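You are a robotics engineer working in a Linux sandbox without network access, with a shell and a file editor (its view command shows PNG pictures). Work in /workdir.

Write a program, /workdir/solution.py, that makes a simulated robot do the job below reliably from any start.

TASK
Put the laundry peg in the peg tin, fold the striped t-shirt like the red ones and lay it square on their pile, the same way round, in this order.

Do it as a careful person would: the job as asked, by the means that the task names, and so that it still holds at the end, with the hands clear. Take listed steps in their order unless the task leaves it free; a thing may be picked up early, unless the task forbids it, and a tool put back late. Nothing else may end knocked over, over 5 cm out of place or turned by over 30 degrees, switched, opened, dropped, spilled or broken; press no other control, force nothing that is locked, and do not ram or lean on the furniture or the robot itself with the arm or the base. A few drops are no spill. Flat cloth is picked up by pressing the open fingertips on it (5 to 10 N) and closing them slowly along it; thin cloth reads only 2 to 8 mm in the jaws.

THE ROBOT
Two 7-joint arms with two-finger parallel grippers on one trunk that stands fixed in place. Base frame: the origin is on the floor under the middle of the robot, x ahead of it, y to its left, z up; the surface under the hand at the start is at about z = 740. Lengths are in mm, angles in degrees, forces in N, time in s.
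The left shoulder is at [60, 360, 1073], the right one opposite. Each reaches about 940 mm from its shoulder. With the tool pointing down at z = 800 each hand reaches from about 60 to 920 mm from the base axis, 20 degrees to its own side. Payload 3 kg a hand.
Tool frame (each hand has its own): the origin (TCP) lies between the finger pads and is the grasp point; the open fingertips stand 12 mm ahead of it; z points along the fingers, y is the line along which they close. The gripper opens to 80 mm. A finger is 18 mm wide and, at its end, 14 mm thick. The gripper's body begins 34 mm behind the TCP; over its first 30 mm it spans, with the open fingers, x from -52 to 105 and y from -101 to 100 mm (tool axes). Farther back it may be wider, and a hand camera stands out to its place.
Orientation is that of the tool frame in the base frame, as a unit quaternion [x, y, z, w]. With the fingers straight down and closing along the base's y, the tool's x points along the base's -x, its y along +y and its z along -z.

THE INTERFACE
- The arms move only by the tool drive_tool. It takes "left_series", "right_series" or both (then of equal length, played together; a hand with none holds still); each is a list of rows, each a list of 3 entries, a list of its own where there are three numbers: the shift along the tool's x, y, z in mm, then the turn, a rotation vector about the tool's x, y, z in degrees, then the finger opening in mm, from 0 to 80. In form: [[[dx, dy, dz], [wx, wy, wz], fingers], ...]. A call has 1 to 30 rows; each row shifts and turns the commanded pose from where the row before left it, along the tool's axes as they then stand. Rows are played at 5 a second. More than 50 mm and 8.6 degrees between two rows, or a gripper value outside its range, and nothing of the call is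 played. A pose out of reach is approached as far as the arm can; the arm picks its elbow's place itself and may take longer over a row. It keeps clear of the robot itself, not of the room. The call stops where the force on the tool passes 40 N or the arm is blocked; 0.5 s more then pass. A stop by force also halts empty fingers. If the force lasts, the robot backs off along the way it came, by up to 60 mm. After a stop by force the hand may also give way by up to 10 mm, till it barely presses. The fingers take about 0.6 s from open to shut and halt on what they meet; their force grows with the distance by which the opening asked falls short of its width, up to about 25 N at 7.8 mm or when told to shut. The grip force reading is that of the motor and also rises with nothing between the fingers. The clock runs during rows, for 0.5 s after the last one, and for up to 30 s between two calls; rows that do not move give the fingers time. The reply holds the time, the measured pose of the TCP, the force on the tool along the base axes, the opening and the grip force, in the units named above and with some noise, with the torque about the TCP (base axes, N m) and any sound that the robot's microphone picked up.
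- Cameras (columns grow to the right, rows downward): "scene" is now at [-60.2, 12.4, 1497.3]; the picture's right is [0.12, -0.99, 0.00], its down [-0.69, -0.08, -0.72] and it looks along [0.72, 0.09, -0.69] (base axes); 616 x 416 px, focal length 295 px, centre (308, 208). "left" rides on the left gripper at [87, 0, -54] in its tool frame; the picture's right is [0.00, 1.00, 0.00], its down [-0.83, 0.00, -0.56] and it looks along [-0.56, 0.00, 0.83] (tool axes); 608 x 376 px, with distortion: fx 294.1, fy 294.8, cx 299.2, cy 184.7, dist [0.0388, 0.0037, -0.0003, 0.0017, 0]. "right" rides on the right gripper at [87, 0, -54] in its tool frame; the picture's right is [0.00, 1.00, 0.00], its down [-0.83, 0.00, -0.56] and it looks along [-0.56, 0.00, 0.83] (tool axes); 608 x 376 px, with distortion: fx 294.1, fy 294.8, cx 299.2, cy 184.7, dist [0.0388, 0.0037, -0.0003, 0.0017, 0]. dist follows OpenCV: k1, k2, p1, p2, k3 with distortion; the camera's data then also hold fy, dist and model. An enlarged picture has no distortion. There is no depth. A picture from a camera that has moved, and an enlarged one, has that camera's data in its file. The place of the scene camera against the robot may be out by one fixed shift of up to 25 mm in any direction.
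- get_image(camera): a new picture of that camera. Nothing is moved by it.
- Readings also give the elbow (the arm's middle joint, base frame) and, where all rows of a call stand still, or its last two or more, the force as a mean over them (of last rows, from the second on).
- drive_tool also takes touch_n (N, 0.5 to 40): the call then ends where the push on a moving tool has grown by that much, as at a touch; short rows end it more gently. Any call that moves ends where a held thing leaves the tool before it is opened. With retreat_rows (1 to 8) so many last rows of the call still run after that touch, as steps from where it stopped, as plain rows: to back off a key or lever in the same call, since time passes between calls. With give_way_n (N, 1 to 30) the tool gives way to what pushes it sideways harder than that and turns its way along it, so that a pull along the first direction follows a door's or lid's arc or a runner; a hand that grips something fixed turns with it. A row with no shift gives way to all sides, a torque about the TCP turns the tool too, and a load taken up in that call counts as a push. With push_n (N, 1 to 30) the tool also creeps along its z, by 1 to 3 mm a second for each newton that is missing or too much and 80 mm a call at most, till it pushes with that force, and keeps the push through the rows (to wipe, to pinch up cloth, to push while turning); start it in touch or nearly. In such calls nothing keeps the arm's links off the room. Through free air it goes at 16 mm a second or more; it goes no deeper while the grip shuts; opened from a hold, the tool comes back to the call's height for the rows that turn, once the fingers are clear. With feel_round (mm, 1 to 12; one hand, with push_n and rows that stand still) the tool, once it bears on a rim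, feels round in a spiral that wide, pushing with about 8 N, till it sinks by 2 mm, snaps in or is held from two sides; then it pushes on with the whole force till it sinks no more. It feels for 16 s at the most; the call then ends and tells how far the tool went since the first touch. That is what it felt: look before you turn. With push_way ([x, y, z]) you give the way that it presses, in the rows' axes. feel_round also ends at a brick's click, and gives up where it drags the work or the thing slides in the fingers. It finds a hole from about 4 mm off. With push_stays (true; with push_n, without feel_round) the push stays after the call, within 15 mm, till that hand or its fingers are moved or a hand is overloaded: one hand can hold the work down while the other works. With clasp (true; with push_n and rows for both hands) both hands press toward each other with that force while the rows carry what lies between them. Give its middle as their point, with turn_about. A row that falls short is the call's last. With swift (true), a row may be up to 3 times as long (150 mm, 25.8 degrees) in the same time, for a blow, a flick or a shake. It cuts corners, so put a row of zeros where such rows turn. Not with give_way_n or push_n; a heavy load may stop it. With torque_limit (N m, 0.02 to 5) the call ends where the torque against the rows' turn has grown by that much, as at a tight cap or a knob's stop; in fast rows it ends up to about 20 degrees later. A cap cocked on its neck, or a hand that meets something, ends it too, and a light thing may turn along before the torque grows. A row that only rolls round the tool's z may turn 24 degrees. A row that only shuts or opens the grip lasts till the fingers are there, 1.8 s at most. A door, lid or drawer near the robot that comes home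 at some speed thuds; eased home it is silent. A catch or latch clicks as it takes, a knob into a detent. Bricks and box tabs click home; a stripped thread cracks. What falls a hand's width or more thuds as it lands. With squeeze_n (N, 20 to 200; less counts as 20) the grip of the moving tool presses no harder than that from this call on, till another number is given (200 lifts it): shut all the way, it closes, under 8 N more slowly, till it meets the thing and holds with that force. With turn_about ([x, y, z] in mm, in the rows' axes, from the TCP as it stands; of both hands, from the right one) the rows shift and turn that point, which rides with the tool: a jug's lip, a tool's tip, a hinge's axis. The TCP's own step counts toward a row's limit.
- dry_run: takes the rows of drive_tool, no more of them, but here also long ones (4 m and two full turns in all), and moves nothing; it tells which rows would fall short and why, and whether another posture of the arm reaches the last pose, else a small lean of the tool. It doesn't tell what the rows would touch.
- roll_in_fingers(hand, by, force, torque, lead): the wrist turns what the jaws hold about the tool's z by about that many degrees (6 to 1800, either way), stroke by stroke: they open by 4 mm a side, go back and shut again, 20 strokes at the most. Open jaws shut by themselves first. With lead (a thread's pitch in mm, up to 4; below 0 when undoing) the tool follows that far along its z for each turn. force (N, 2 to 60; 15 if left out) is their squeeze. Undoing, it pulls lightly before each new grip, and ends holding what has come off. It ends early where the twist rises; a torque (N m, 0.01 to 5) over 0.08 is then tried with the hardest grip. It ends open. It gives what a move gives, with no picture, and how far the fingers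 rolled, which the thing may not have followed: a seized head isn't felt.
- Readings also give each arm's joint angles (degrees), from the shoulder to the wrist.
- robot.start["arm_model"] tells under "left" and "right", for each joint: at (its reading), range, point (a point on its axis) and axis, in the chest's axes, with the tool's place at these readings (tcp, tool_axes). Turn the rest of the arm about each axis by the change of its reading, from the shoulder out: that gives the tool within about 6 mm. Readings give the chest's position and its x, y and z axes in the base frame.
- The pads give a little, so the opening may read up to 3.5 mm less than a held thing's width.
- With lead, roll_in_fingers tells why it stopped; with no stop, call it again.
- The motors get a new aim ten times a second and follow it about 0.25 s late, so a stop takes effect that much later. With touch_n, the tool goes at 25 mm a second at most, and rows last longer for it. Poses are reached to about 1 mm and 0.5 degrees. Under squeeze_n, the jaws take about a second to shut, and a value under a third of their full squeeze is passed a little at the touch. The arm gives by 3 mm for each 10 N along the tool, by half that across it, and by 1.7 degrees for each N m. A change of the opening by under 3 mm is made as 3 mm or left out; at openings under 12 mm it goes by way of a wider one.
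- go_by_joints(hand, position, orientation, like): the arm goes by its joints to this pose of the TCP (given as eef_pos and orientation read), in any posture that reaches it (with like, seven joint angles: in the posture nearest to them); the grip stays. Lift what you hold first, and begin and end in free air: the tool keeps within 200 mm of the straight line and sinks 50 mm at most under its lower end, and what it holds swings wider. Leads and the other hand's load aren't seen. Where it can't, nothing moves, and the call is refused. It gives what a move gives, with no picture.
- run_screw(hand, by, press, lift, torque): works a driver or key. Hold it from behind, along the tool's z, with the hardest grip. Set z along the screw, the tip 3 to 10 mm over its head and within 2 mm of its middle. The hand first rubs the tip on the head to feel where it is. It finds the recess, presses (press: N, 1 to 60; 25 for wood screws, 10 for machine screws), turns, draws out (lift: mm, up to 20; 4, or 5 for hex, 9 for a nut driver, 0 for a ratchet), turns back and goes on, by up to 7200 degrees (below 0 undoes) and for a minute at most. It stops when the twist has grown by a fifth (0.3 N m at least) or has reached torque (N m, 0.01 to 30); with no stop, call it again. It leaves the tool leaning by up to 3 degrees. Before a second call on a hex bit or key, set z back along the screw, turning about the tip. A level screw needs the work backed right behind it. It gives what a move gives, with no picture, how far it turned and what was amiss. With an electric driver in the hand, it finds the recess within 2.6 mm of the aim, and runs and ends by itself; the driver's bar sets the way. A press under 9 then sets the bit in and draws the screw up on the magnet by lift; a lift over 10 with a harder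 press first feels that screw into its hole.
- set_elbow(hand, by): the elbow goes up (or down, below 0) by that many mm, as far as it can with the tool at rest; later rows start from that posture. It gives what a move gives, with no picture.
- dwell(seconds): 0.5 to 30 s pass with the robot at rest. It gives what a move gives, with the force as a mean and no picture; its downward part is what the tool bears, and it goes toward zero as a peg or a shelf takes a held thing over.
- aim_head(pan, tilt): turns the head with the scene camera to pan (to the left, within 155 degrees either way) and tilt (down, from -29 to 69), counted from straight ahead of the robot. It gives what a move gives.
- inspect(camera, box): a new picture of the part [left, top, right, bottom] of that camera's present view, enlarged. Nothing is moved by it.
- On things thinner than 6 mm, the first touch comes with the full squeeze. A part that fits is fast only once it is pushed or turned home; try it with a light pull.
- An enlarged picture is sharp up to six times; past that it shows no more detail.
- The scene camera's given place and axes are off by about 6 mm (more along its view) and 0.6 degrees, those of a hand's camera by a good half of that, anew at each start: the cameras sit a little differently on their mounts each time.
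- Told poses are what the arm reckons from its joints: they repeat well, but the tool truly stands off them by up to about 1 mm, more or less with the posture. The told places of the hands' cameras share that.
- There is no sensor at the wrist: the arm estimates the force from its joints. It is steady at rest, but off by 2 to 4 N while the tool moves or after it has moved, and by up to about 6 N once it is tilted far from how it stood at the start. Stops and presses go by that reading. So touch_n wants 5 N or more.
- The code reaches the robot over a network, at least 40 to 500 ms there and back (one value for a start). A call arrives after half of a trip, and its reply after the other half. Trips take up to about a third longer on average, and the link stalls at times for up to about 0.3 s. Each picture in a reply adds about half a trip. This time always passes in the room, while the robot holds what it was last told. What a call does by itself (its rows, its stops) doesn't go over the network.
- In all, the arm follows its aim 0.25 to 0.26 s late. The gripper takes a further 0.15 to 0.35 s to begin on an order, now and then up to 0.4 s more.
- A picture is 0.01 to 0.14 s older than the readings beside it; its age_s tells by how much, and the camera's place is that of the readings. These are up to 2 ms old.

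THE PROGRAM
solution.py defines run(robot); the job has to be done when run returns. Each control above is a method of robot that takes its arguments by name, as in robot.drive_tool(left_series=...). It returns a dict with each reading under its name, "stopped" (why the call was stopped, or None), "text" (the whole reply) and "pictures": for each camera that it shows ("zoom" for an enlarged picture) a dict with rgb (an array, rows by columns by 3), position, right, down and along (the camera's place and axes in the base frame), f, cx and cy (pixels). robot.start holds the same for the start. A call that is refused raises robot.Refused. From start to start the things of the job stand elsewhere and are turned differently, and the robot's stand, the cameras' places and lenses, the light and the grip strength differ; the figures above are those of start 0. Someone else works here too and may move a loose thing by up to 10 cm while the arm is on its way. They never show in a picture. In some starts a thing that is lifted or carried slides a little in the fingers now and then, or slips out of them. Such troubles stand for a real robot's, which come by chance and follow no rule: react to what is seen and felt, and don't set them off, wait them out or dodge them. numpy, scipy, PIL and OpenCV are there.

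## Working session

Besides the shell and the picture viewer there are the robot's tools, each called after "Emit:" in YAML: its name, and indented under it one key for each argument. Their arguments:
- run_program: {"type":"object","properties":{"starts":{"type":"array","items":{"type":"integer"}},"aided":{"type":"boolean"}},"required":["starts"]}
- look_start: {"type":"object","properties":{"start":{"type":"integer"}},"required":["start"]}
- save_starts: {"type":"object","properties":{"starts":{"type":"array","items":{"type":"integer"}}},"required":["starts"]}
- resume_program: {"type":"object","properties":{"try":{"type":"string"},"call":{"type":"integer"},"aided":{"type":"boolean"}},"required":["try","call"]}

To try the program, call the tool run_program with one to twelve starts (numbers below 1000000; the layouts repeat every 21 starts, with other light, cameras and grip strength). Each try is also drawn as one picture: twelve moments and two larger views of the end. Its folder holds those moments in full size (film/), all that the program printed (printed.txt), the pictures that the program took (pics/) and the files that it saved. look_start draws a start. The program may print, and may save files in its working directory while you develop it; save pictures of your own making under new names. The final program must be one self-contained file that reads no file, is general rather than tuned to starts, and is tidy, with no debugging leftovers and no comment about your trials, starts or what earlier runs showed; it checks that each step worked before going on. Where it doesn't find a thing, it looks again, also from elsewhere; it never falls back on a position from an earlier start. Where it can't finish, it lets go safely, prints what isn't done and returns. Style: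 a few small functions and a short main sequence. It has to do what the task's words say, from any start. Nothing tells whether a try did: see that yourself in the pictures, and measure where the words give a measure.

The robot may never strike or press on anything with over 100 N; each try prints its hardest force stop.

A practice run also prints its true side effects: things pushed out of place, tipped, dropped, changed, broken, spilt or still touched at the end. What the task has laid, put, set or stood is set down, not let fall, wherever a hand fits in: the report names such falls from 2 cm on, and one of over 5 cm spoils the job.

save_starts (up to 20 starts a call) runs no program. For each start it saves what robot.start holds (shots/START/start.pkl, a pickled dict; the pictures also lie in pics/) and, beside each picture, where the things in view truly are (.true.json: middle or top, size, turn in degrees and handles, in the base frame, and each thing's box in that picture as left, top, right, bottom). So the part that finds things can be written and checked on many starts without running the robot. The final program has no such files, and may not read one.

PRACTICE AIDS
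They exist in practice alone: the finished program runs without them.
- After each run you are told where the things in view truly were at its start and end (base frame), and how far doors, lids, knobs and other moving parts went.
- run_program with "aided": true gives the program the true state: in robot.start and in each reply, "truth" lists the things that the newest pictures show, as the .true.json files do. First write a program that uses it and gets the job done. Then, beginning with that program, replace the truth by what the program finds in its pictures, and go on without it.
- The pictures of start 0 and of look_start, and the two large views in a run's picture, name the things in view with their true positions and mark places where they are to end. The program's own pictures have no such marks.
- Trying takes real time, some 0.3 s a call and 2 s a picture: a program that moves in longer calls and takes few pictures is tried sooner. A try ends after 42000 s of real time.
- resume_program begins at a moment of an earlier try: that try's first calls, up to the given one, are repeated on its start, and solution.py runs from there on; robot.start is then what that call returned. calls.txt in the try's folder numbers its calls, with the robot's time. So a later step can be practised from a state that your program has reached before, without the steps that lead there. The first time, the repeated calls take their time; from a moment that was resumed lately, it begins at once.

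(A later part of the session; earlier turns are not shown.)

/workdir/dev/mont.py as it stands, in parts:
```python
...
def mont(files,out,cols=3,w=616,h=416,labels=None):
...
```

```bash
cd /workdir && ls dev && cat dev/build.sh dev/x.py dev/names.py dev/wrap.py dev/e6.py && cat dev/story.py dev/short.py dev/fake.py
```

```text
base.py
build.sh
e1.py
e2.py
e3.py
e4.py
e5.py
e6.py
fake.py
grips.py
mont.py
names.py
short.py
story.py
t_fit.py
t_hang.py
t_origami.py
t_pile.py
t_scene.py
wrap.py
x.py
#!/bin/bash
# usage: build.sh [final | extra.py]
cd /workdir
if [ "$1" = final ]; then cat src/[a-z]_*.py > solution.py; else cat src/[a-z]_*.py dev/names.py $1 dev/wrap.py > solution.py; fi
python3 -m py_compile solution.py

import os
LIMIT = 270
ATTEMPTS = 2
_N = int(os.getcwd().split('start')[-1].split('_')[0]) if 'start' in os.getcwd() else 0
GATHER, CARRY = {0: (True, 'corner'), 1: (True, 'gather'), 2: (True, 'edge'), 3: (False, 'corner'), 4: (True, 'gather'), 7: (False, 'edge'),
                 9: (True, 'corner'), 10: (False, 'gather'), 13: (True, 'edge'), 15: (True, 'corner'), 5: (False, 'corner'), 8: (True, 'gather')}.get(_N % 21, (True, 'corner'))
def snap(arms, corners, name):
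    cv2.imwrite(f"v{_S['n']:02d}z_{name}{_S['calls']}.png", arms.scene(corners)['rgb'][..., ::-1])
def peek(arms, hand):
    p = arms.now(hand).place
    snap(arms, [p + [0, y, z] for y in (-220, 220) for z in (-340, 40)], 'peek')
_fold_side = fold_side
def fold_side(arms, lie, grips, side, edges):
    if side != lie.far: snap(arms, [np.append(lie.place([u, v]), TABLE) for u in (-250, 250) for v in (-30, 470)], 'laid')
    _fold_side(arms, lie, grips, side, edges)
def resumed(robot, middle=29.6):
    robot.start['pictures'] = robot.get_image(camera='scene')['pictures']
    arms, table = Arms(robot), Table.__new__(Table)
    arms.opening = {h: 0.0 if arms.width(h) < 15 else float(min(80, arms.width(h))) for h in SIDE}
    table.edge, table.middle = 514.0, middle
    table.tin, table.pile = Box(np.array([740., 400]), 125, 85, 0), Box(np.array([760., -341]), 229, 189, 26)
    return arms, table
def dev_run(robot):
    if robot.start['time_s'] < 1: return print(time.ctime()) or _run(robot)
    if robot.start['time_s'] < 20: return print('tiny', time.ctime(), list(robot.start), os.getcwd())
    arms, table = resumed(robot)
    lay_on_pile(arms, table, fold_in_half(arms, table, fold_sides(arms, table)))

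TRACE_STEPS = '''put_peg_in_tin seek_peg pick_peg set_peg_down peg_in_tin bring_peg_to_tin move_shirt_off pinch_corner take_far_corner hang_taut regrip lay_across fold_side pinch_far_side fold_sides fold_in_half find_pile lay_on_pile let_go'''
TRACE_VALUES = '''find_peg find_box find_edge fit_shirt outline_of next_grip sleeve_hand far_side_open near_fold'''


# ================= development logging =================
import os, time, pickle, functools, traceback
_LOG = open('log.txt', 'w'); _T0 = time.time(); _S = {'n': 0, 'calls': 0, 't': 0.0, 'truth': None, 'depth': 0}
START = int(os.getcwd().split('start')[-1].split('_')[0]) if 'start' in os.getcwd() else 0
class TimeUp(BaseException): pass
def _f(x):
    if isinstance(x, (Arms, Table, View)): return '.'
    if isinstance(x, Hang): return f'Hang(span {x.span:.0f} mis {x.misfit:.2f} {x.ends.round().astype(int).tolist()} depth {x.depth:.0f} front {x.front})'
    if isinstance(x, Lie): return f'Lie({_f(x.origin)},{x.angle:.1f})'
    if isinstance(x, Aim): return f'Aim({_f(x.place)})'
    if isinstance(x, np.ndarray): return str(np.round(x.astype(float), 1).tolist()) if x.size < 9 else '[..]'
    if isinstance(x, (float, np.floating)): return f'{x:.2f}'
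    if isinstance(x, (tuple, list)): return '(' + ','.join(map(_f, x)) + ')'
    if isinstance(x, dict): return '{' + ','.join(f'{k[0]}:{_f(v)}' for k, v in x.items()) + '}'
    return str(x)
def log(*a): print('  ' * _S['depth'] + ' '.join(map(_f, a)), file=_LOG, flush=True)
_call = Arms.call
def _logged_call(self, control, **kw):
    if _S['t'] > globals().get('LIMIT', 1e9): raise TimeUp()
    r = _call(self, control, **kw); _S['calls'] += 1; _S['t'] = r.get('time_s', _S['t'])
    if control in ('get_image', 'inspect'):
        _S['truth'] = r.get('truth'); _S['pic'] = next(iter(r['pictures'].values()))
        for t in r.get('truth') or []:
            if t['name'].startswith('striped'): log('  truth', t['centre'], t.get('own_corners'), 'neck', t.get('neck'), 'open', t.get('lies_open'), 'top', t.get('top_z'), {k + ' ': v for k, v in t.items() if k not in ('name', 'centre', 'own_corners', 'neck', 'lies_open', 'top_z', 'box')})
    else:
        hs = [h for h in SIDE if h + '_series' in kw]
        log(f"#{_S['calls']} t{r['time_s']} r{time.time() - _T0:.0f}", *[k for k in kw if 'series' not in k], *[f"{h[0].upper()}{np.round(r[h + '_eef_pos']).astype(int).tolist()} F{np.round(r[h + '_contact_force']).astype(int).tolist()} w{r[h + '_width']} g{r[h + '_grasp_force']:.0f}" for h in hs], r['stopped'] or '')
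    return r
Arms.call = _logged_call
_vinit = View.__init__
def _logged_view(self, picture, *a, **k):
    _S['n'] += 1; self.n = _S['n']; name = f"v{_S['n']:02d}_{_S.get('where', '')}"; self.name = name
    pickle.dump((picture, a, k, _S['truth']), open(name + '.pkl', 'wb')); log('  view', name)
    _vinit(self, picture, *a, **k)
    cv2.imwrite(name + '.png', self.rgb[::-1, ::-1, ::-1])
View.__init__ = _logged_view
def _traced(name, where=True):
    fn = globals()[name]
    @functools.wraps(fn)
    def g(*a, **k):
        old = _S.get('where', '')
        if where: log('>', name, *a); _S['where'] = name; _S['depth'] += 1
        try: r = fn(*a, **k)
        except Trouble as e: log('! ', name, e); raise
        finally:
            if where: _S['depth'] -= 1; _S['where'] = old
        if r is not None: log('<', name, r)
        return r
    globals()[name] = g
for _n in TRACE_STEPS.split():
    if _n in globals(): _traced(_n)
for _n in TRACE_VALUES.split():
    if _n in globals(): _traced(_n, False)
_run = run
def run(robot):
    try: (globals().get('dev_run') or _run)(robot)
    except TimeUp: log('TIME UP'); print('TIME UP')
    except Exception: log(traceback.format_exc()); print(traceback.format_exc()[-600:])
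    print('sim time', _S['t'])

import os
_N = int(os.getcwd().split('start')[-1].split('_')[0]) if 'start' in os.getcwd() else 0
def err(arms, aims):
    e = max(np.linalg.norm(arms.now(h).place - a.place) for h, a in aims.items()); d = max(np.degrees((arms.now(h).turn.inv() * a.turn).magnitude()) for h, a in aims.items())
    return '.' if e < 3 and d < 1.5 else f'{e:.0f}/{d:.0f}'
def seq(arms, name, aims_list):
    out = []
    park(arms)
    try:
        first = aims_list[0]
        arms.travel({h: raised(Aim(a.place + [0, 150 * SIDE[h], 0], a.turn), 60, 40) if stretch(h, Aim(a.place + [0, 150 * SIDE[h], 60], a.turn)) < 705 else raised(a, 60, 40) for h, a in first.items()})
        for aims in aims_list:
            arms.move(aims, rest=1); out.append(err(arms, aims))
    except Trouble as t: out.append('STOP')
    print(name, ' '.join(out))
    try: arms.move({h: Aim(arms.now(h).place + [-30, 120 * SIDE[h], 30], arms.now(h).turn) for h in SIDE})
    except Trouble: pass
def hands_test(arms):
    global TURN_FAR, TURN_NEAR
    TURN_FAR, TURN_NEAR = {1: (0, 0), 3: (0, 30), 4: (-30, -30), 5: (-30, 0), 6: (-30, 30), 8: (-30, 60), 9: (-15, 15), 10: (-15, 45)}[_N]
    print(TURN_FAR, TURN_NEAR); Z = 845
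    for y0, far in ((-115, 'right'), (0, 'right'), (20, 'left'), (80, 'left')):
        at = lambda y, z: close_together(far, {far: np.array([697., y]), OTHER[far]: np.array([547., y])}, Z + z)
        seq(arms, f'fold {y0} {far}', [at(y0 - 200, 0), at(y0 - 100, 90), at(y0, 170), at(y0 + 100, 100), at(y0 + 185, 15)])
    for y0, far in ((-100, 'right'), (-100, 'left'), (60, 'right'), (60, 'left')):
        def at(c, a, z): return close_together(far, {far: np.array(c) + 75 * way(a), OTHER[far]: np.array(c) - 75 * way(a)}, z)
        s = SIDE[far]
        seq(arms, f'carry {y0} {far}', [at([622, y0], 0, Z), at([622, y0 + 100], 0, 1030), at([680, y0 / 2 - 70], 45 * s, 1030), at([755, -255], 90 * s, 1015), at([640, -255], 90 * s, 920), at([535, -255], 90 * s, Z)])
def push_pile(arms, centre, half, toward, by, turn=0):
    def aim(c, d, z): return Aim(np.append(c - (half + 16) * way(d), TABLE + 19 + z), upright(d + 180, 35, d), 80)
    a = aim(centre - 25 * way(toward), toward, 0)
    arms.travel({'right': [raised(a, 120, 80), raised(a, 120), raised(a, 30)]})
    arms.move({'right': [a, aim(centre, toward, 0), aim(centre + by * way(toward), toward + turn, 0)]}, step=22)
    print('F', arms.readings['right_contact_force'])
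    b = aim(centre + (by - 25) * way(toward), toward + turn, 0)
    arms.move({'right': [b, raised(b, 120)]})
def pile_test(arms):
    table = Table(arms); table.middle = table.free_middle()
    home = table.pile = find_pile(arms, table); print('pile', np.round(np.hstack(home)))
    to = np.array([640., {0: -290, 2: -330, 15: -360, 7: -320}[_N]]); h = max(home.angle, 15)
    a = on_table('right', home.centre, home.angle); arms.move({'right': [raised(a, 150, 80), raised(a, 50)]})
    arms.move({'right': [arms.now('right')] * 4}, push_n=18); n = arms.now('right')
    arms.move({'right': Aim(np.append(to, n.place[2]), upright(h))}, step=20, push_n=18); rise(arms, ['right'])
    table.pile = home._replace(centre=to); pile = table.pile = find_pile(arms, table); print('wanted', to, h, 'pile', np.round(np.hstack(pile)))
    u, v = Lie(pile.centre, pile.angle).own(home.centre)
    push_pile(arms, pile.centre, 95, pile.angle - 90, u, home.angle - pile.angle)
    c = pile.centre + u * way(pile.angle - 90); u, v = Lie(c, home.angle).own(home.centre)
    push_pile(arms, c, 115, home.angle, v)
    table.pile = home; print('pile', np.round(np.hstack(find_pile(arms, table))))
def dev_run(robot):
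    arms = Arms(robot)
    (pile_test if _N in (0, 2, 15, 7) else hands_test)(arms)
import sys,re
for path in sys.argv[1:]:
    print('=====',path)
    t='0'; started=False
    for line in open(path+'/log.txt'):
        s=line.strip()
        m=re.match(r'#(\d+) t([\d.]+)',s)
        if m: t=f'#{m[1]}/{float(m[2]):.0f}'; w=' '.join(re.findall(r' (w[\d.]+ g\d+)',s)); last=s
        if s.startswith('view'): v=s.split()[1][:3]
        if s.startswith('> pinch_corner'): started=True
        if not started: continue
        s=re.sub(r'\.00','',s)
        if s.startswith('< hang_taut'): print(' ',t,v,s[12:],w)
        elif s.startswith('> regrip'): print(' ',t,'regrip keep',s.split(')')[-1])
        elif s.startswith('> take_far') or s.startswith('> lay_across') or s.startswith('> fold_in_half') or s.startswith('> lay_on_pile') or s.startswith('> pinch_far'): print(' ',t,s[2:].replace('. ',''))
        elif s.startswith('< far_side_open') or s.startswith('< near_fold') or s.startswith('< outline_of') or s.startswith('< pinch_corner'): print(' ',t,v,s[2:])
        elif s.startswith('!') and 'fold_sides' not in s: print(' ',t,'!!!!',s[3:90],w)
import sys,re
for line in open(sys.argv[1]):
    s=line.rstrip()
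    s=re.sub(r'\.00','',s); s=re.sub(r'stopped in row (\d+) \((\w+) hand\): (the \w+ \w+ \w+ \w+ \w+).*',r'STOP\1 \2 \3',s)
    s=re.sub(r' r\d+ ',' ',s); s=s.replace(', ',',').replace('swift','sw')
    s=re.sub(r'^ +',lambda m:' '*(len(m.group())//2),s)
    print(s[:200])
"""Kinematic stand-in with painted pictures: catches plain bugs, checks reach and clearance."""
import pickle,sys,json,os,numpy as np,cv2,inspect
from scipy.spatial.transform import Rotation as Rot
N=int(sys.argv[1])
os.makedirs(f'/tmp/f_start{N}',exist_ok=True); os.chdir(f'/tmp/f_start{N}')
G={'__name__':'s'}; exec(compile(open('/workdir/solution.py').read(),'/workdir/solution.py','exec'),G)
Lie,OUT,way=G['Lie'],G['OUTLINE'],G['way']
def inside(P,poly):
    poly=np.array(poly,float); m=np.zeros(P.shape[:-1],bool)
    for a,b in zip(poly,np.roll(poly,1,0)):
        m^=((a[1]>P[...,1])!=(b[1]>P[...,1]))&(P[...,0]<(b[0]-a[0])*(P[...,1]-a[1])/(b[1]-a[1]+1e-9)+a[0])
    return m
def rect(l,w): return [(-w/2,-l/2),(w/2,-l/2),(w/2,l/2),(-w/2,l/2)]
class Fake:
    class Refused(Exception): pass
    def __init__(s,n):
        s.start=pickle.load(open(f'/workdir/shots/{n}/start.pkl','rb'))
        T=json.load(open(f'/workdir/shots/{n}/pics/000_scene.true.json'))['things']
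        s.st=dict(s.start); s.cams=dict(s.start['pictures']); s.count={}
        g=lambda k,d: np.array(([t['centre'][:2] for t in T if t['name'].startswith(k)] or [d])[0],float)
        s.heap=g('striped',0); s.tin=g('peg tin',(740,150)); s.pile=g('folded',(780,s.tin[1]-730)); s.peg=g('laundry',0); s.edge=s.tin[0]-226
        s.pegheld=None; s.worst={}; s.front=n not in (0,6,13,19)
    def where(s): return [f.function for f in inspect.stack(0)]
    def drive_tool(s,**kw):
        W=[w for w in s.where() if w in G['TRACE_STEPS'].split()]; w=W[0] if W else '-'
        for h in('left','right'):
            rows=kw.get(h+'_series')
            if not rows: continue
            assert len(rows)<=30; n=len(rows)
            p=np.array(s.st[h+'_eef_pos']);R=Rot.from_quat(s.st[h+'_orientation'])
            if 'touch_n' in kw and w=='hang_taut':
                want=510 if s.count.get('hang_taut',0)==0 else 350; yc=s.yc0; p[1]=yc+G['SIDE'][h]*want/2; rows=[]; g=0
            elif w=='hang_taut': s.yc0=(s.st['left_eef_pos'][1]+s.st['right_eef_pos'][1])/2 if h=='left' else s.yc0
            for d,r,g in rows:
                k=3 if kw.get('swift') else 1
                assert np.linalg.norm(d)<=50*k and np.linalg.norm(r)<=8.6*k and 0<=g<=80,(d,r,g)
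                p=p+R.apply(d);R=R*Rot.from_rotvec(r,degrees=True)
                low=min((p+R.apply([x,y,-34]))[2] for x in(-52,105) for y in(-100,100))
                a=s.worst.setdefault(w,[0,9999]); a[0]=max(a[0],G['stretch'](h,G['Aim'](p,R))); a[1]=min(a[1],low)
            if 'push_n' in kw: p[2]=757
            if 'pick_peg' in W and g==0: s.pegheld=h
            if s.pegheld==h: s.peg=p[:2].copy()
            if s.pegheld==h and g>0: s.pegheld=None
            s.st[h+'_eef_pos']=p.round(1).tolist();s.st[h+'_orientation']=R.as_quat().tolist();s.st[h+'_width']=max(g,3)
        if w=='hang_taut' and 'touch_n' not in kw: s.yc0=(s.st['left_eef_pos'][1]+s.st['right_eef_pos'][1])/2
        s.st['time_s']=round(s.st['time_s']+n*0.2+0.7,1); s.st['pictures']={}
        return dict(s.st)
    def paint(s,c):
        H,Wd=c['rgb'].shape[:2]; u,v=np.meshgrid((np.arange(Wd)-c['cx'])/c['f'],(np.arange(H)-c['cy'])/c['f'])
        d=u[...,None]*c['right']+v[...,None]*c['down']+np.array(c['along']); o=np.array(c['position'])
        at=lambda z:(o+d*((z-o[2])/np.minimum(d[...,2:],-1e-3)))[...,:2]
        im=np.zeros((H,Wd,3),np.uint8); im[:]=(110,75,60); P=at(740)
        im[(P[...,0]>s.edge)&(P[...,0]<1300)&(P[...,1]<s.tin[1]+290)&(P[...,1]>s.tin[1]-1100)]=(170,148,70)
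        im[inside(Lie(s.tin,0).own(at(773)),rect(125,85))]=(30,70,110)
        O=Lie(s.pile,15).own(at(776)); im[inside(O,rect(229,189))]=(150,70,66); im[(np.abs(np.hypot(O[...,0],O[...,1]-110)-55)<5)&(O[...,1]<108)]=(110,50,46)
        if not s.pegheld: im[inside(Lie(s.peg,20).own(at(752)),rect(80,14))]=(200,172,118)
        W=s.where(); w=[x for x in W if x in G['TRACE_STEPS'].split()]; w=w[0] if w else '-'; k=s.count[w]=s.count.get(w,0)+1
        def cloth(Q,poly,heart=False,yoke=325):
            m=inside(Q,poly); im[m]=(170,170,165); im[m&(Q[...,1]%24<9)&(Q[...,1]<yoke)]=(80,84,100)
            if heart: im[np.hypot(Q[...,0]-50,Q[...,1]-280)<13]=(190,80,75)
        L,R=(np.array(s.st[h+'_eef_pos']) for h in('left','right')); yc=s.tin[1]-330; c_=1 if yc>0 else -1; P=at(745)
        flat=lambda x:Lie((s.edge+x,yc-220*c_),90*c_+3)
        sl='left' if c_>0 else 'right'
        def origami(S,span,ends,heart):
            h=G['Hang'].__new__(G['Hang']); h.span=span
            for side in (1,-1):
                Q=h.own(np.array(ends,float),S.reshape(-1,2),side).reshape(S.shape); Q[S[...,1]<0]=9999; cloth(Q,OUT,heart)
        diag=[(-140,390),(140,20)][::c_]; sideh=[(170,350),(137,18)][::c_]
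        if w=='take_far_corner':
            A=L if s.st['left_width']<10 else R; sg=np.sign(A[1]-yc); l=420
            cloth(Lie(A[:2],-90*sg).own(P),[(0,0),(70,l-70),(0,l),(-70,l-70)],yoke=999)
        elif w=='hang_taut':
            X=o+d*((L[0]-o[0])/d[...,:1]); s.Ly=L[1]
            origami(np.stack([L[1]-X[...,1],L[2]-X[...,2]],-1),L[1]-R[1],diag if k==1 else sideh,k>2)
        elif w=='regrip': A=L if s.st['left_width']<10 else R; origami(np.stack([s.Ly-12-P[...,1],A[0]+40-P[...,0]],-1),485,diag,False)
        elif w in('fold_sides','lay_on_pile','fold_in_half') and 'look_at_pile' not in W:
            g=G['LAID']; Q=Lie(g.origin+[4,3],g.angle+2).own(P); Q[Q[...,0]*g.far<-96]=9999
            if w!='fold_sides': Q[np.abs(Q[...,0])>96]=9999
            if w=='lay_on_pile': Q[Q[...,1]<210]=9999
            cloth(Q,OUT)
        elif w=='lay_on_pile': cloth(Lie(s.pile-320*way(15),15).own(at(796)),[(-92,205),(92,205),(92,435),(-92,435)],True)
        else: Q=Lie(s.heap,40).own(at(760)); cloth(Q,[110*way(a) for a in range(0,360,40)])
        return dict(c,rgb=cv2.GaussianBlur(im,(0,0),0.7))
    def get_image(s,camera):
        c=dict(s.cams[camera])
        if camera!='scene':
            R=Rot.from_quat(s.st[camera+'_orientation']); c['dist']=[0]*5
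            c.update(position=s.st[camera+'_eef_pos']+R.apply([87,0,-54]),right=R.apply([0,1,0]),down=R.apply([-.829,0,-.559]),along=R.apply([-.559,0,.829]))
        s.st['time_s']+=0.3
        return dict(pictures={camera:s.paint(c) if camera!='scene' else c})
    def inspect(s,camera,box):
        c=dict(s.cams[camera]); assert box[2]>box[0] and box[3]>box[1]
        return dict(pictures={'zoom':s.paint(c)})
    def __getattr__(s,k): return lambda **kw: dict(s.st)
_fs=G['fold_side']
def fs(arms,lie,*a): G['LAID']=lie; return _fs(arms,lie,*a)
G['fold_side']=fs
F=Fake(N); G['run'](F)
print({k:(round(a),round(b)) for k,(a,b) in F.worst.items() if a>712 or b<752})
```

```bash
cd /workdir && ls runs | tr '\n' ' ' && ls runs/010_start0 | head -80 && nproc && free -g
```

```text
003_start6 004_start0 005_start12 005_start16 005_start18 005_start5 005_start6 005_start8 006_start0 006_start1 006_start10 006_start11 006_start13 006_start14 006_start16 006_start2 006_start3 006_start4 006_start7 006_start9 008_start0 008_start1 008_start13 008_start15 008_start3 009_start0 009_start1 009_start15 009_start2 009_start3 010_start0 010_start1 010_start10 010_start13 010_start15 010_start2 010_start3 010_start4 010_start5 010_start7 010_start8 010_start9 011_start0 012_start0 012_start1 012_start10 012_start11 012_start2 012_start3 012_start5 012_start6 012_start7 012_start8 013_start0 013_start2 013_start7 014_start0 014_start1 014_start10 014_start15 014_start2 014_start3 014_start4 014_start5 014_start6 014_start7 014_start8 014_start9 calls.txt
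film
film.png
log.txt
pics
printed.txt
solution.py
v01_.pkl
v01_.png
v02_.pkl
v02_.png
v03_seek_peg.pkl
v03_seek_peg.png
v04_pick_peg.pkl
v04_pick_peg.png
v05_pick_peg.pkl
v05_pick_peg.png
v06_bring_peg_to_tin.pkl
v06_bring_peg_to_tin.png
v07_bring_peg_to_tin.pkl
v07_bring_peg_to_tin.png
v08_peg_in_tin.pkl
v08_peg_in_tin.png
v09_.pkl
v09_.png
v10_take_far_corner.pkl
v10_take_far_corner.png
v11_.pkl
v11_.png
v12_take_far_corner.pkl
v12_take_far_corner.png
v13_hang_taut.pkl
v13_hang_taut.png
v14_regrip.pkl
v14_regrip.png
v15_hang_taut.pkl
v15_hang_taut.png
v15z_laid64.png
v16_fold_sides.pkl
v16_fold_sides.png
v17_take_far_corner.pkl
v17_take_far_corner.png
v18_hang_taut.pkl
v18_hang_taut.png
v19_regrip.pkl
v19_regrip.png
v20_hang_taut.pkl
v20_hang_taut.png
v20z_laid90.png
v21_fold_sides.pkl
v21_fold_sides.png
v22_fold_in_half.pkl
v22_fold_in_half.png
v23_find_pile.pkl
v23_find_pile.png
v24_lay_on_pile.pkl
v24_lay_on_pile.png
v24z_peek113.png
v25_lay_on_pile.pkl
v25_lay_on_pile.png
2
               total        used        free      shared  buff/cache   available
Mem:               3           0           3           0           0           3
Swap:              0           0           0
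```

View /workdir/runs/010_start0/film.png

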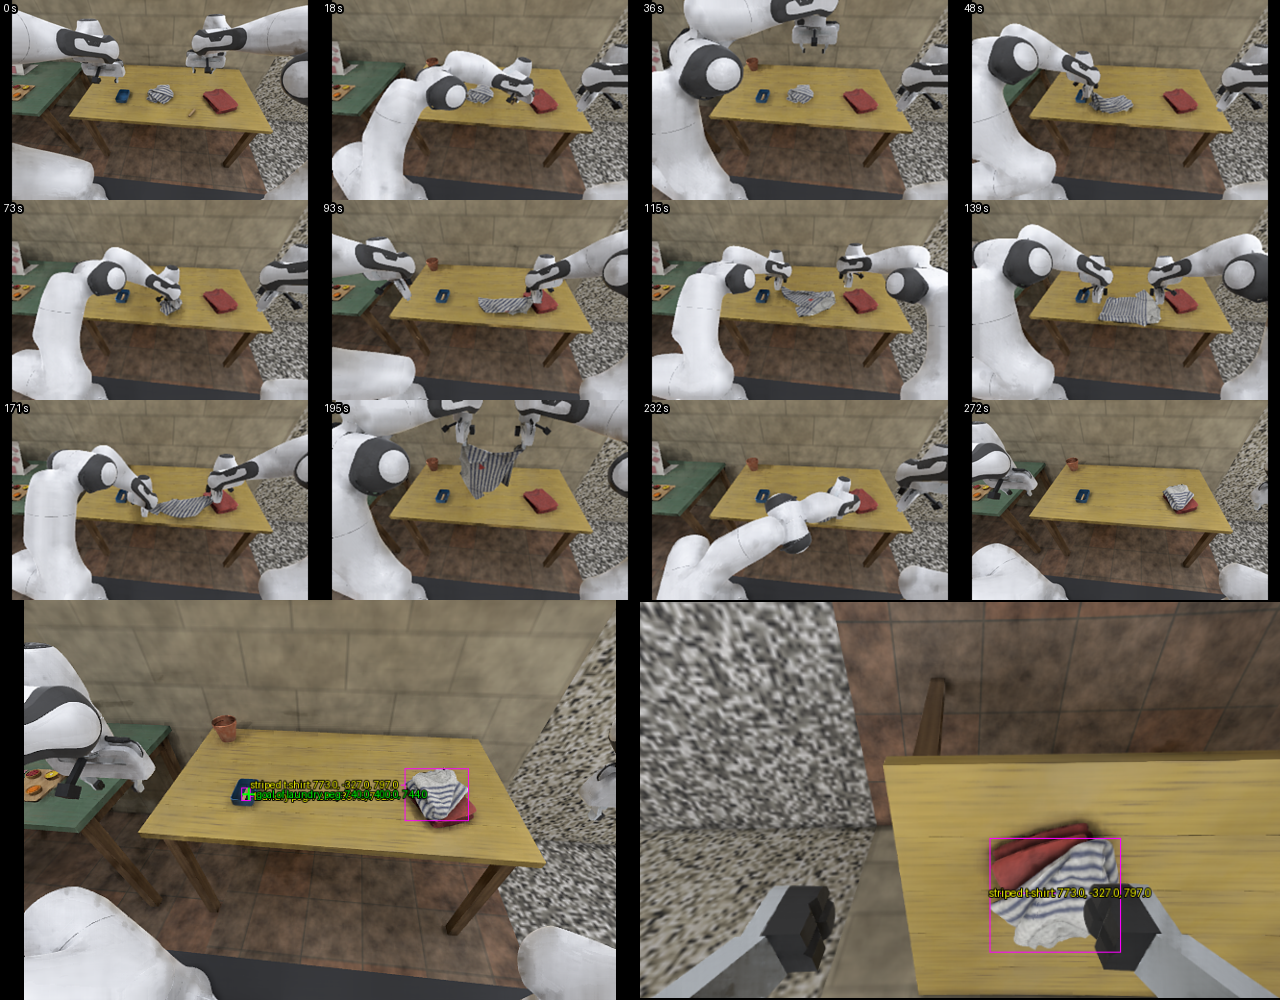

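```bash
cd /workdir && python3 dev/story.py runs/010_start{0,1,2,4,9} && cat dev/mont.py
```

```text
===== runs/010_start0
  #28/42 v09 pinch_corner (left,[744.6, 190.6])
  #28/42 take_far_corner left
  #36/65 !!!! hang_taut stopped in row 6 (right hand): the held thing left the tool; the commanded po w2.5 g20 w0.0 g20
  #45/85 v11 pinch_corner (right,[632.9, 72.9])
  #45/85 take_far_corner right
  #53/109 v13 Hang(span 497 mis 0.28 [[148, 0], [-162, 295]] depth 250 front True) w2.0 g25 w4.0 g25
  #53/109 regrip keep  left [278.5, 244.1] [3.5, 17.0]
  #62/129 v15 Hang(span 388 mis 0.21 [[166, 0], [136, 394]] depth 376 front False) w2.0 g25 w2.2 g25
  #62/129 lay_across right
  #67/141 v16 far_side_open False
  #71/151 v16 pinch_corner (right,[545.5, 219.5])
  #71/151 take_far_corner right
  #79/178 v18 Hang(span 545 mis 0.26 [[236, 344], [-148, 30]] depth 278 front False) w4.1 g5 w2.9 g25
  #79/178 regrip keep  right [325.4, 252.2] [-1.7, 18.1]
  #88/198 v20 Hang(span 362 mis 0.17 [[162, 350], [154, 18]] depth 404 front True) w2.3 g25 w2.9 g25
  #88/198 lay_across left
  #93/210 v21 far_side_open True
  #93/210 v21 near_fold ([74.5, 102.7],14.19)
  #93/210 pinch_far_side Lie([608.8, -166.7],88.6)
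  #97/220 fold_in_half 88.64
  #98/222 v22 outline_of ([622.2, 38.4],421.80,201.01,92.05)
  #105/239 lay_on_pile 92.05
  #108/245 v24 outline_of ([618.6, 148.5],204,194,90)
  #117/270 v25 outline_of ([764.2, -345.4],237.36,223.13,19.06)
===== runs/010_start1
  #41/58 v12 pinch_corner (right,[669.6, 50.9])
  #41/58 take_far_corner right
  #49/83 v14 Hang(span 411 mis 0.30 [[229, 271], [-159, 163]] depth 250 front True) w5.2 g4 w1.8 g30
  #51/86 take_far_corner right
  #59/109 !!!! hang_taut stopped in row 5 (left hand): the held thing left the tool; the commanded pos w0.0 g24 w1.8 g30
  #68/128 v16 pinch_corner (right,[661.8, 70.7])
  #68/128 take_far_corner right
  #76/151 v18 Hang(span 305 mis 0.62 [[86, 180], [51, 429]] depth 264 front False) w4.5 g6 w2.0 g30
  #78/154 take_far_corner right
  #86/178 v20 Hang(span 375 mis 0.30 [[150, 368], [-165, 152]] depth 306 front False) w2.5 g30 w2.0 g30
  #86/178 regrip keep  left [202.2, 301.7] [-3.6, 19.8]
  #95/201 v22 Hang(span 376 mis 0.25 [[149, 18], [90, 375]] depth 320 front False) w2.5 g30 w3.0 g30
  #95/201 lay_across right
  #100/214 v23 far_side_open False
  #104/221 v23 pinch_corner (right,[560.0, 135.5])
  #104/221 take_far_corner right
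  #112/248 v25 Hang(span 499 mis 0.45 [[217, 307], [-166, -6]] depth 348 front False) w3.8 g6 w1.8 g30
  #114/252 take_far_corner right
===== runs/010_start2
  #41/57 v12 pinch_corner (right,[696.7, 48.4])
  #41/57 take_far_corner right
  #49/81 v14 Hang(span 430 mis 0.36 [[241, 310], [-141, 157]] depth 236 front False) w4.2 g5 w2.2 g28
  #49/81 regrip keep  right [208.1, 236.6] [-8.1, 17.4]
  #58/102 v16 Hang(span 378 mis 0.73 [[123, 353], [-86, 113]] depth 292 front False) w2.0 g5 w2.2 g29
  #60/105 take_far_corner left
  #68/130 v18 Hang(span 530 mis 0.35 [[166, 30], [-230, 319]] depth 278 front False) w2.0 g3 w4.0 g8
  #68/130 regrip keep  left [214.3, 256.3] [0.5, 18.5]
  #77/147 v20 Hang(span 372 mis 15.83 [[204, 331], [-85, 213]] depth 124 front False) w0.6 g0 w2.2 g29
  #79/149 take_far_corner left
  #87/170 v22 Hang(span 560 mis 2.17 [[143, 0], [-55, 412]] depth 264 front False) w0.6 g0 w7.6 g25
  #89/172 take_far_corner left
  #97/190 v24 Hang(span 559 mis 2.46 [[166, 30], [-135, 374]] depth 446 front False) w0.6 g0 w2.2 g29
  #99/192 take_far_corner left
  #102/203 !!!! take_far_corner the striped t-shirt is not in view w80.0 g0
  #112/223 v26 pinch_corner (right,[655.1, -196.7])
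  #112/223 take_far_corner right
  #120/247 !!!! hang_taut stopped in row 6 (left hand): the held thing left the tool; the commanded pos w0.0 g22 w2.0 g29
===== runs/010_start4
  #41/57 v12 pinch_corner (right,[656.5, 144.8])
  #41/57 take_far_corner right
  #49/81 v14 Hang(span 381 mis 0.29 [[215, 245], [-135, 151]] depth 250 front True) w4.6 g31 w2.6 g20
  #49/81 regrip keep  left [356.2, 210.0] [7.1, 17.9]
  #58/102 v16 Hang(span 394 mis 0.46 [[123, 341], [-147, 133]] depth 250 front False) w4.6 g30 w5.0 g6
  #60/105 take_far_corner left
  #68/126 v18 Hang(span 446 mis 0.33 [[229, 298], [-116, 18]] depth 334 front True) w4.3 g31 w3.6 g31
  #68/126 regrip keep  right [264.0, 306.8] [-1.5, 19.9]
  #77/149 v20 Hang(span 365 mis 0.24 [[166, 400], [142, 30]] depth 390 front False) w4.3 g7 w3.6 g31
  #77/149 lay_across left
  #82/161 v21 far_side_open False
  #86/168 v21 pinch_corner (right,[543.9, 207.8])
  #86/168 take_far_corner right
  #94/193 v23 Hang(span 526 mis 0.24 [[166, 18], [-111, 380]] depth 236 front False) w4.3 g5 w2.0 g31
  #96/196 take_far_corner right
  #104/220 v25 Hang(span 443 mis 0.35 [[106, -6], [-150, 307]] depth 292 front True) w4.0 g9 w2.0 g31
  #104/220 regrip keep  left [275.3, 263.0] [5.9, 17.6]
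  #113/241 v27 Hang(span 370 mis 0.35 [[105, 74], [57, 417]] depth 334 front False) w4.0 g9 w2.3 g31
  #113/241 regrip keep  left [354.8, 215.2] [19.0, 8.4]
  #122/263 v29 Hang(span 483 mis 0.31 [[112, 67], [-156, 386]] depth 208 front False) w4.0 g9 w2.0 g31
  #122/263 regrip keep  left [226.9, 206.7] [6.0, 16.7]
===== runs/010_start9
  #41/63 v12 pinch_corner (right,[651.5, 16.9])
  #41/63 take_far_corner right
  #49/86 !!!! hang_taut stopped in row 6 (left hand): the held thing left the tool; the commanded pos w0.0 g24 w2.2 g30
  #58/105 v14 pinch_corner (right,[671.7, 67.0])
  #58/105 take_far_corner right
  #65/127 !!!! hang_taut stopped in row 12 (left hand): the held thing left the tool; the commanded po w0.0 g24 w4.1 g27
import sys,cv2,numpy as np,os
def mont(files,out,cols=3,w=616,h=416,labels=None):
    ims=[]
    for i,f in enumerate(files):
        im=cv2.imread(f) if isinstance(f,str) else f.copy()
        s=min(w/im.shape[1],h/im.shape[0]); im=cv2.resize(im,None,fx=s,fy=s,interpolation=cv2.INTER_CUBIC if s>1 else cv2.INTER_AREA)
        c=np.zeros((h,w,3),np.uint8); c[:im.shape[0],:im.shape[1]]=im[:h,:w]
        lab=labels[i] if labels else (os.path.basename(f)[:-4] if isinstance(f,str) else '')
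        cv2.putText(c,lab,(5,18),0,0.55,(0,0,255),2); ims.append(c)
    while len(ims)%cols: ims.append(np.zeros((h,w,3),np.uint8))
    cv2.imwrite(out,np.vstack([np.hstack(ims[i:i+cols]) for i in range(0,len(ims),cols)]))
if __name__=='__main__':
    mont(sys.argv[4:],'/workdir/pics/'+sys.argv[1]+'.png',int(sys.argv[2]),int(sys.argv[3]),int(int(sys.argv[3])*0.675))
```

```bash
cd /workdir && cat dev/grips.py && python3 dev/grips.py 'runs/010_*' | head -70; python3 dev/short.py runs/010_start2/log.txt | sed -n '95,135p'
```

```text
import sys,re,glob
for path in sorted(sum((glob.glob(p) for p in sys.argv[1:]),[])):
    prev=0; cur={}; out=[]
    for line in open(path+'/log.txt'):
        m=re.match(r'\s*#(\d+) t([\d.]+) r\d+ (.*)',line)
        if not m: continue
        t=float(m[2]); hands=re.findall(r'([LR])\[(.*?)\] F\[(.*?)\] w([\d.]+) g(\d+)',m[3])
        for h,p,F,w,g in hands:
            if 'push_n' in m[3] and float(w)<15:
                cur[h]=[f'{path[-8:]} #{m[1]} {h} dt{t-prev:.1f} z{p.split(",")[2]}:']; out.append(cur[h])
            if h in cur:
                if float(w)>15: del cur[h]
                else:
                    s=f'{w}/{g}'+('T' if 'touch' in m[3] else '')
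                    if s!=cur[h][-1]: cur[h].append(s)
        prev=t
    for o in out:
        if int(o[1].split('/')[1].strip('T'))<18 or '-a' in sys.argv: print(' '.join(o[:14]))
    print(path,len(out),'pinches')
0_start0 #34 R dt6.8 z 756: 5.0/7 4.7/6 0.0/20T
0_start0 #71 R dt3.8 z 759: 3.2/15 3.1/15 2.9/25T 2.9/25 2.9/25T 2.9/25
0_start0 #77 L dt6.7 z 755: 4.7/6 4.1/6 4.1/5T 4.1/6
0_start0 #96 L dt2.4 z 754: 3.6/14
runs/010_start0 12 pinches
0_start1 #47 L dt6.7 z 755: 6.0/7 5.5/5 5.2/4T
0_start1 #57 L dt6.7 z 756: 4.8/7 4.0/4 0.0/24T
0_start1 #74 L dt6.7 z 754: 5.0/8 5.0/7 4.5/6T
0_start1 #84 L dt6.7 z 754: 4.0/4 3.8/3 2.5/30T 2.5/30 2.5/30T 2.5/31
0_start1 #93 R dt6.7 z 758: 5.2/4 3.0/30 3.0/30T 2.8/30
0_start1 #110 L dt6.7 z 755: 4.2/7 4.0/7 3.8/6T
0_start1 #120 L dt6.7 z 758: 5.0/6 4.0/3
runs/010_start1 10 pinches
_start10 #34 L dt6.6 z 755: 4.3/5 2.3/44 2.3/44T 2.3/44 2.3/44T 2.3/44
_start10 #43 R dt6.5 z 754: 4.7/5 3.1/44 3.1/44T 2.7/44
_start10 #86 L dt6.6 z 755: 4.3/7 4.3/7T 4.3/7 4.3/6 4.3/6T 3.9/6
_start10 #104 L dt6.6 z 755: 4.3/10 3.9/9 3.9/9T 3.9/8
_start10 #130 L dt6.5 z 756: 3.9/9
runs/010_start10 13 pinches
_start13 #65 R dt6.6 z 757: 3.2/5 1.9/36 1.9/35T 1.9/36 1.9/36T 1.9/35 1.7/36 1.7/35T 1.7/36
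_start13 #83 L dt6.6 z 754: 3.7/11 3.7/11T 3.7/11 3.7/12T 3.6/10
_start13 #127 L dt6.7 z 755: 3.9/4 2.6/36 2.6/36T 2.6/36
_start13 #136 L dt6.6 z 755: 4.1/5 3.9/4
runs/010_start13 11 pinches
_start15 #41 R dt7.1 z 762: 3.6/4 0.0/26
_start15 #55 L dt6.7 z 754: 4.2/5 2.0/33 2.0/33T 2.0/33 2.0/33T 2.0/34
_start15 #64 R dt6.7 z 755: 3.1/5 2.8/5 2.6/4T 2.6/5 2.6/4 2.4/3T 2.4/4 2.4/3 2.4/3T 1.8/33
_start15 #73 L dt6.7 z 756: 4.4/8 3.9/6 4.0/6T 4.0/6
_start15 #82 L dt6.7 z 754: 3.0/4 2.9/3 2.9/3T 1.8/33
_start15 #92 L dt2.5 z 754: 0.8/2 0.3/0
runs/010_start15 8 pinches
0_start2 #47 L dt6.5 z 755: 4.6/6 4.4/5 4.2/5T 4.2/5
0_start2 #56 L dt6.5 z 755: 2.6/5 2.2/5 2.0/5T 2.0/4 2.0/3T 2.0/5 2.0/4 0.6/0T 0.6/0 0.6/0T 0.6/0 0.6/0T 0.6/0
0_start2 #66 R dt6.6 z 755: 4.2/9 4.0/9 4.0/8T 4.0/8
0_start2 #112 R dt7.0 z 757: 4.2/3 2.0/29 2.0/30 2.0/29 2.0/29T 2.0/29
0_start2 #118 L dt6.5 z 755: 4.8/5 4.4/4 0.0/22T
runs/010_start2 9 pinches
0_start3 #28 R dt7.0 z 760: 1.0/1 0.6/0 0.6/0T 0.6/0
0_start3 #57 R dt6.7 z 757: 5.8/5 5.0/3 2.9/0T 0.0/22 0.0/23
runs/010_start3 4 pinches
0_start4 #47 L dt6.6 z 757: 5.9/9 4.6/31 4.6/31T 4.6/31 4.6/30T 4.6/31 4.3/31 4.3/31T 4.3/31
0_start4 #56 R dt6.6 z 756: 5.3/7 5.0/6 5.0/6T
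0_start4 #75 L dt6.5 z 755: 4.6/8 4.3/7 4.3/7T 4.0/6
0_start4 #92 L dt6.6 z 755: 4.6/6 4.3/5 4.3/5T
0_start4 #102 L dt6.5 z 757: 4.0/10 4.0/9 4.0/9T 4.0/9 4.0/9T 4.0/9 3.6/8 4.0/9T 4.0/9
0_start4 #111 R dt6.6 z 754: 3.3/4 2.3/31 2.3/31T 2.0/31
0_start4 #120 R dt6.6 z 754: 5.0/4 2.0/31 2.0/31T 2.0/30
runs/010_start4 10 pinches
0_start5 #80 L dt6.7 z 755: 3.4/7 3.1/5 3.1/5T 2.8/4
0_start5 #109 R dt7.1 z 758: 8.4/7 4.8/37 4.5/36 4.5/36T
0_start5 #115 L dt6.7 z 756: 4.2/8 3.9/6 3.9/5T 3.9/6 3.9/5 3.6/5
0_start5 #125 R dt6.7 z 755: 4.5/4
runs/010_start5 10 pinches
0_start7 #54 L dt6.6 z 755: 4.9/10 4.9/9 4.9/10T 4.9/9 4.9/10 4.9/9T 4.3/8
0_start7 #80 L dt6.6 z 755: 4.9/7 4.1/4 4.1/4T 4.1/4 4.1/4T 2.9/36
0_start7 #106 L dt6.6 z 756: 4.9/10 4.6/9 4.6/8T 4.6/9
0_start7 #125 L dt6.6 z 756: 6.7/11 6.4/10 6.1/9T 6.1/9
runs/010_start7 12 pinches
0_start8 #56 R dt6.6 z 756: 5.0/8 4.9/9 4.9/8T
0_start8 #76 R dt6.6 z 755: 4.3/5 4.2/5 4.2/5T 4.2/4 4.2/5 4.2/5T 4.2/4
0_start8 #85 L dt6.6 z 755: 5.2/6 5.0/5 0.0/24T
runs/010_start8 7 pinches
0_start9 #41 R dt7.1 z 762: 4.8/4 2.2/30 2.2/31 2.2/30 2.2/30T 1.9/30
0_start9 #47 L dt6.8 z 756: 5.5/6 4.8/3 0.0/24T
0_start9 #64 L dt6.8 z 757: 6.7/10 0.0/24
runs/010_start9 4 pinches
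 < hang_taut Hang(span 430 mis 0.36 [[241,310],[-141,157]] depth 236 front False)
 < next_grip (right,[208.1,236.6],[-8.1,17.4])
 > regrip . . Hang(span 430 mis 0.36 [[241,310],[-141,157]] depth 236 front False) right [208.1,236.6] [-8.1,17.4]
  #51 t84.7 L[792,181,827] F[-1,-3,0] w4.2 g5 R[794,-226,827] F[-2,2,-1] w2.2 g29
  #52 t86.2 L[793,181,886] F[-3,-2,-1] w32.2 g0
  #53 t87.8 sw L[636,-3,1013] F[-2,0,0] w80.0 g0
   truth (740,-86,752) ((670,-264,742),(603,15,743),(798,152,742),(650,-270,755)) neck (682,-12,746) open 0.45 top 818 {c:((655,-278,762),(786,-258,782),(799,166,749),(603,16,754))}
   view v15_regrip
  #55 t89.7 sw L[624,6,761] F[-2,-1,0] w31.6 g0
  #56 t96.2 push_n L[624,5,755] F[-1,-1,7] w2.6 g5
 > hang_taut . .
  #57 t99.2 L[677,123,1212] F[-2,0,0] w2.2 g5 R[676,-167,1216] F[0,0,-1] w2.2 g29
  #58 t102.0 touch_n L[677,165,1211] F[-3,-3,-1] w2.0 g5 R[676,-212,1215] F[1,4,-1] w2.2 g29 STOP6 right the force on the tool changed
   truth (683,-47,1124) ((681,-112,1067),(669,150,1172),(687,25,913),(650,-122,1060)) neck (692,43,1160) open 0.15 top 1208 {c:((674,-230,1192),(677,167,1192),(668,164,1190),(662,-231,1197))}
   view v16_hang_taut
 < hang_taut Hang(span 378 mis 0.73 [[123,353],[-86,113]] depth 292 front False)
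 #60 t104.9 L[677,166,1212] F[-3,-1,-1] w2.0 g4 R[676,-212,1215] F[0,1,-2] w40.2 g0
 > take_far_corner . . left
  #61 t108.2 sw L[661,-80,1300] F[-1,-3,-2] w2.0 g4 R[470,-471,1021] F[-2,0,-2] w80.0 g0
  #62 t112.8 L[661,245,885] F[-2,-1,-1] w2.0 g4
  #63 t115.3 sw R[660,-86,1015] F[0,0,-1] w80.0 g0
   truth (670,6,763) ((639,104,742),(657,249,842),(676,41,741),(613,-229,750)) neck (714,-113,742) open 0.46 top 874 {c:((603,-229,748),(760,-179,756),(663,248,857),(650,251,864))}
   view v17_take_far_corner
  #65 t117.4 sw R[610,-182,762] F[-1,1,0] w31.8 g0
  #66 t124.0 push_n R[611,-182,755] F[-2,1,7] w4.2 g9
 > hang_taut . .
  #67 t126.7 L[675,200,1214] F[-2,1,-2] w2.0 g4 R[677,-242,1211] F[-2,1,-3] w4.0 g9
  #68 t129.5 touch_n L[675,243,1215] F[-1,-5,-2] w2.0 g3 R[676,-288,1214] F[0,4,-2] w4.0 g8 STOP7 left the force on the tool changed
   truth (676,-46,1118) ((641,-10,1052),(670,226,1175),(692,67,933),(665,-321,1202)) neck (676,-162,1017) open 0.18 top 1216 {c:((665,-321,1202),(672,-319,1205),(675,243,1195),(666,244,1189))}
   view v18_hang_taut
 < hang_taut Hang(span 530 mis 0.35 [[166,30],[-230,319]] depth 278 front False)
 < next_grip (left,[214.3,256.3],[0.5,18.5])
 > regrip . . Hang(span 530 mis 0.35 [[166,30],[-230,319]] depth 278 front False) left [214.3,256.3] [0.5,18.5]
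  #70 t133.3 L[811,230,826] F[-2,-4,0] w2.0 g5 R[813,-276,827] F[0,2,0] w4.0 g8
  #71 t134.7 R[813,-277,885] F[-1,0,-2] w32.0 g0
  #72 t136.4 sw R[636,14,1013] F[0,1,0] w80.0 g0
   truth (758,-16,748) ((671,7,749),(804,230,785),(569,90,741),(891,-248,748)) neck (669,-149,742) open 0.63 top 814 {c:((688,-186,742),(905,-241,745),(811,236,793),(567,102,749))}
   view v19_regrip
  #74 t138.3 sw R[589,35,763] F[0,0,-1] w32.0 g0
  #75 t141.1 push_n R[591,34,755] F[0,1,6] w2.2 g29
 > hang_taut . .
```

```bash
cd /workdir && python3 dev/mont.py a 3 520 runs/010_start0/v20_hang_taut.png runs/010_start0/v20z_laid90.png runs/010_start0/v21_fold_sides.png runs/010_start0/v22_fold_in_half.png runs/010_start0/v24_lay_on_pile.png runs/010_start0/v24z_peek113.png; sed -n '45,50p' runs/010_start2/calls.txt | cut -c1-400
```

```text
45 65.6 s get_image
46 67.5 s drive_tool
47 74.0 s drive_tool
48 77.6 s drive_tool
49 81.0 s drive_tool
50 81.1 s inspect
```

View /workdir/pics/a.png

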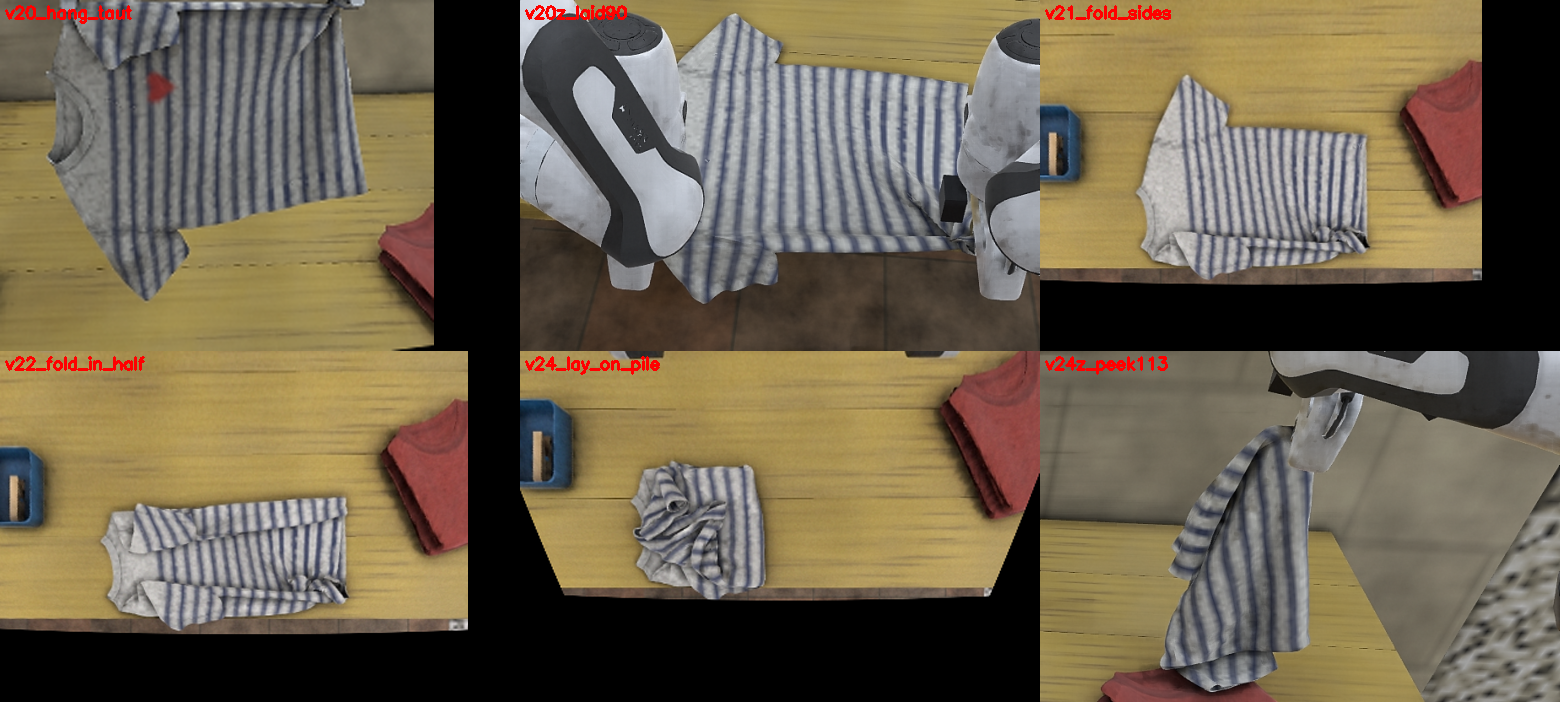

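```bash
cd /workdir && ls runs/*/v*_fold_sides.png; python3 - <<'E'
import glob,sys
sys.path.insert(0,'dev')
from mont import mont
fs=sorted(glob.glob('runs/0[01]*/v*_fold_sides.png'))
mont(fs,'pics/a.png',4,400,320,[f[5:-15] for f in fs])
E
```

```text
runs/008_start0/v09_fold_sides.png
runs/008_start0/v14_fold_sides.png
runs/008_start0/v22_fold_sides.png
runs/008_start1/v18_fold_sides.png
runs/008_start1/v23_fold_sides.png
runs/008_start1/v28_fold_sides.png
runs/008_start1/v29_fold_sides.png
runs/008_start13/v12_fold_sides.png
runs/008_start13/v17_fold_sides.png
runs/008_start13/v18_fold_sides.png
runs/008_start13/v19_fold_sides.png
runs/008_start13/v20_fold_sides.png
runs/008_start15/v12_fold_sides.png
runs/008_start15/v17_fold_sides.png
runs/008_start15/v24_fold_sides.png
runs/008_start15/v25_fold_sides.png
runs/008_start15/v26_fold_sides.png
runs/008_start3/v09_fold_sides.png
runs/008_start3/v14_fold_sides.png
runs/008_start3/v18_fold_sides.png
runs/008_start3/v20_fold_sides.png
runs/009_start0/v21_fold_sides.png
runs/009_start0/v22_fold_sides.png
runs/009_start0/v23_fold_sides.png
runs/009_start0/v24_fold_sides.png
runs/010_start0/v16_fold_sides.png
runs/010_start0/v21_fold_sides.png
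runs/010_start1/v23_fold_sides.png
runs/010_start10/v14_fold_sides.png
runs/010_start10/v19_fold_sides.png
runs/010_start10/v28_fold_sides.png
runs/010_start13/v25_fold_sides.png
runs/010_start15/v22_fold_sides.png
runs/010_start4/v21_fold_sides.png
runs/010_start5/v17_fold_sides.png
runs/010_start5/v25_fold_sides.png
runs/010_start7/v18_fold_sides.png
runs/010_start7/v23_fold_sides.png
```

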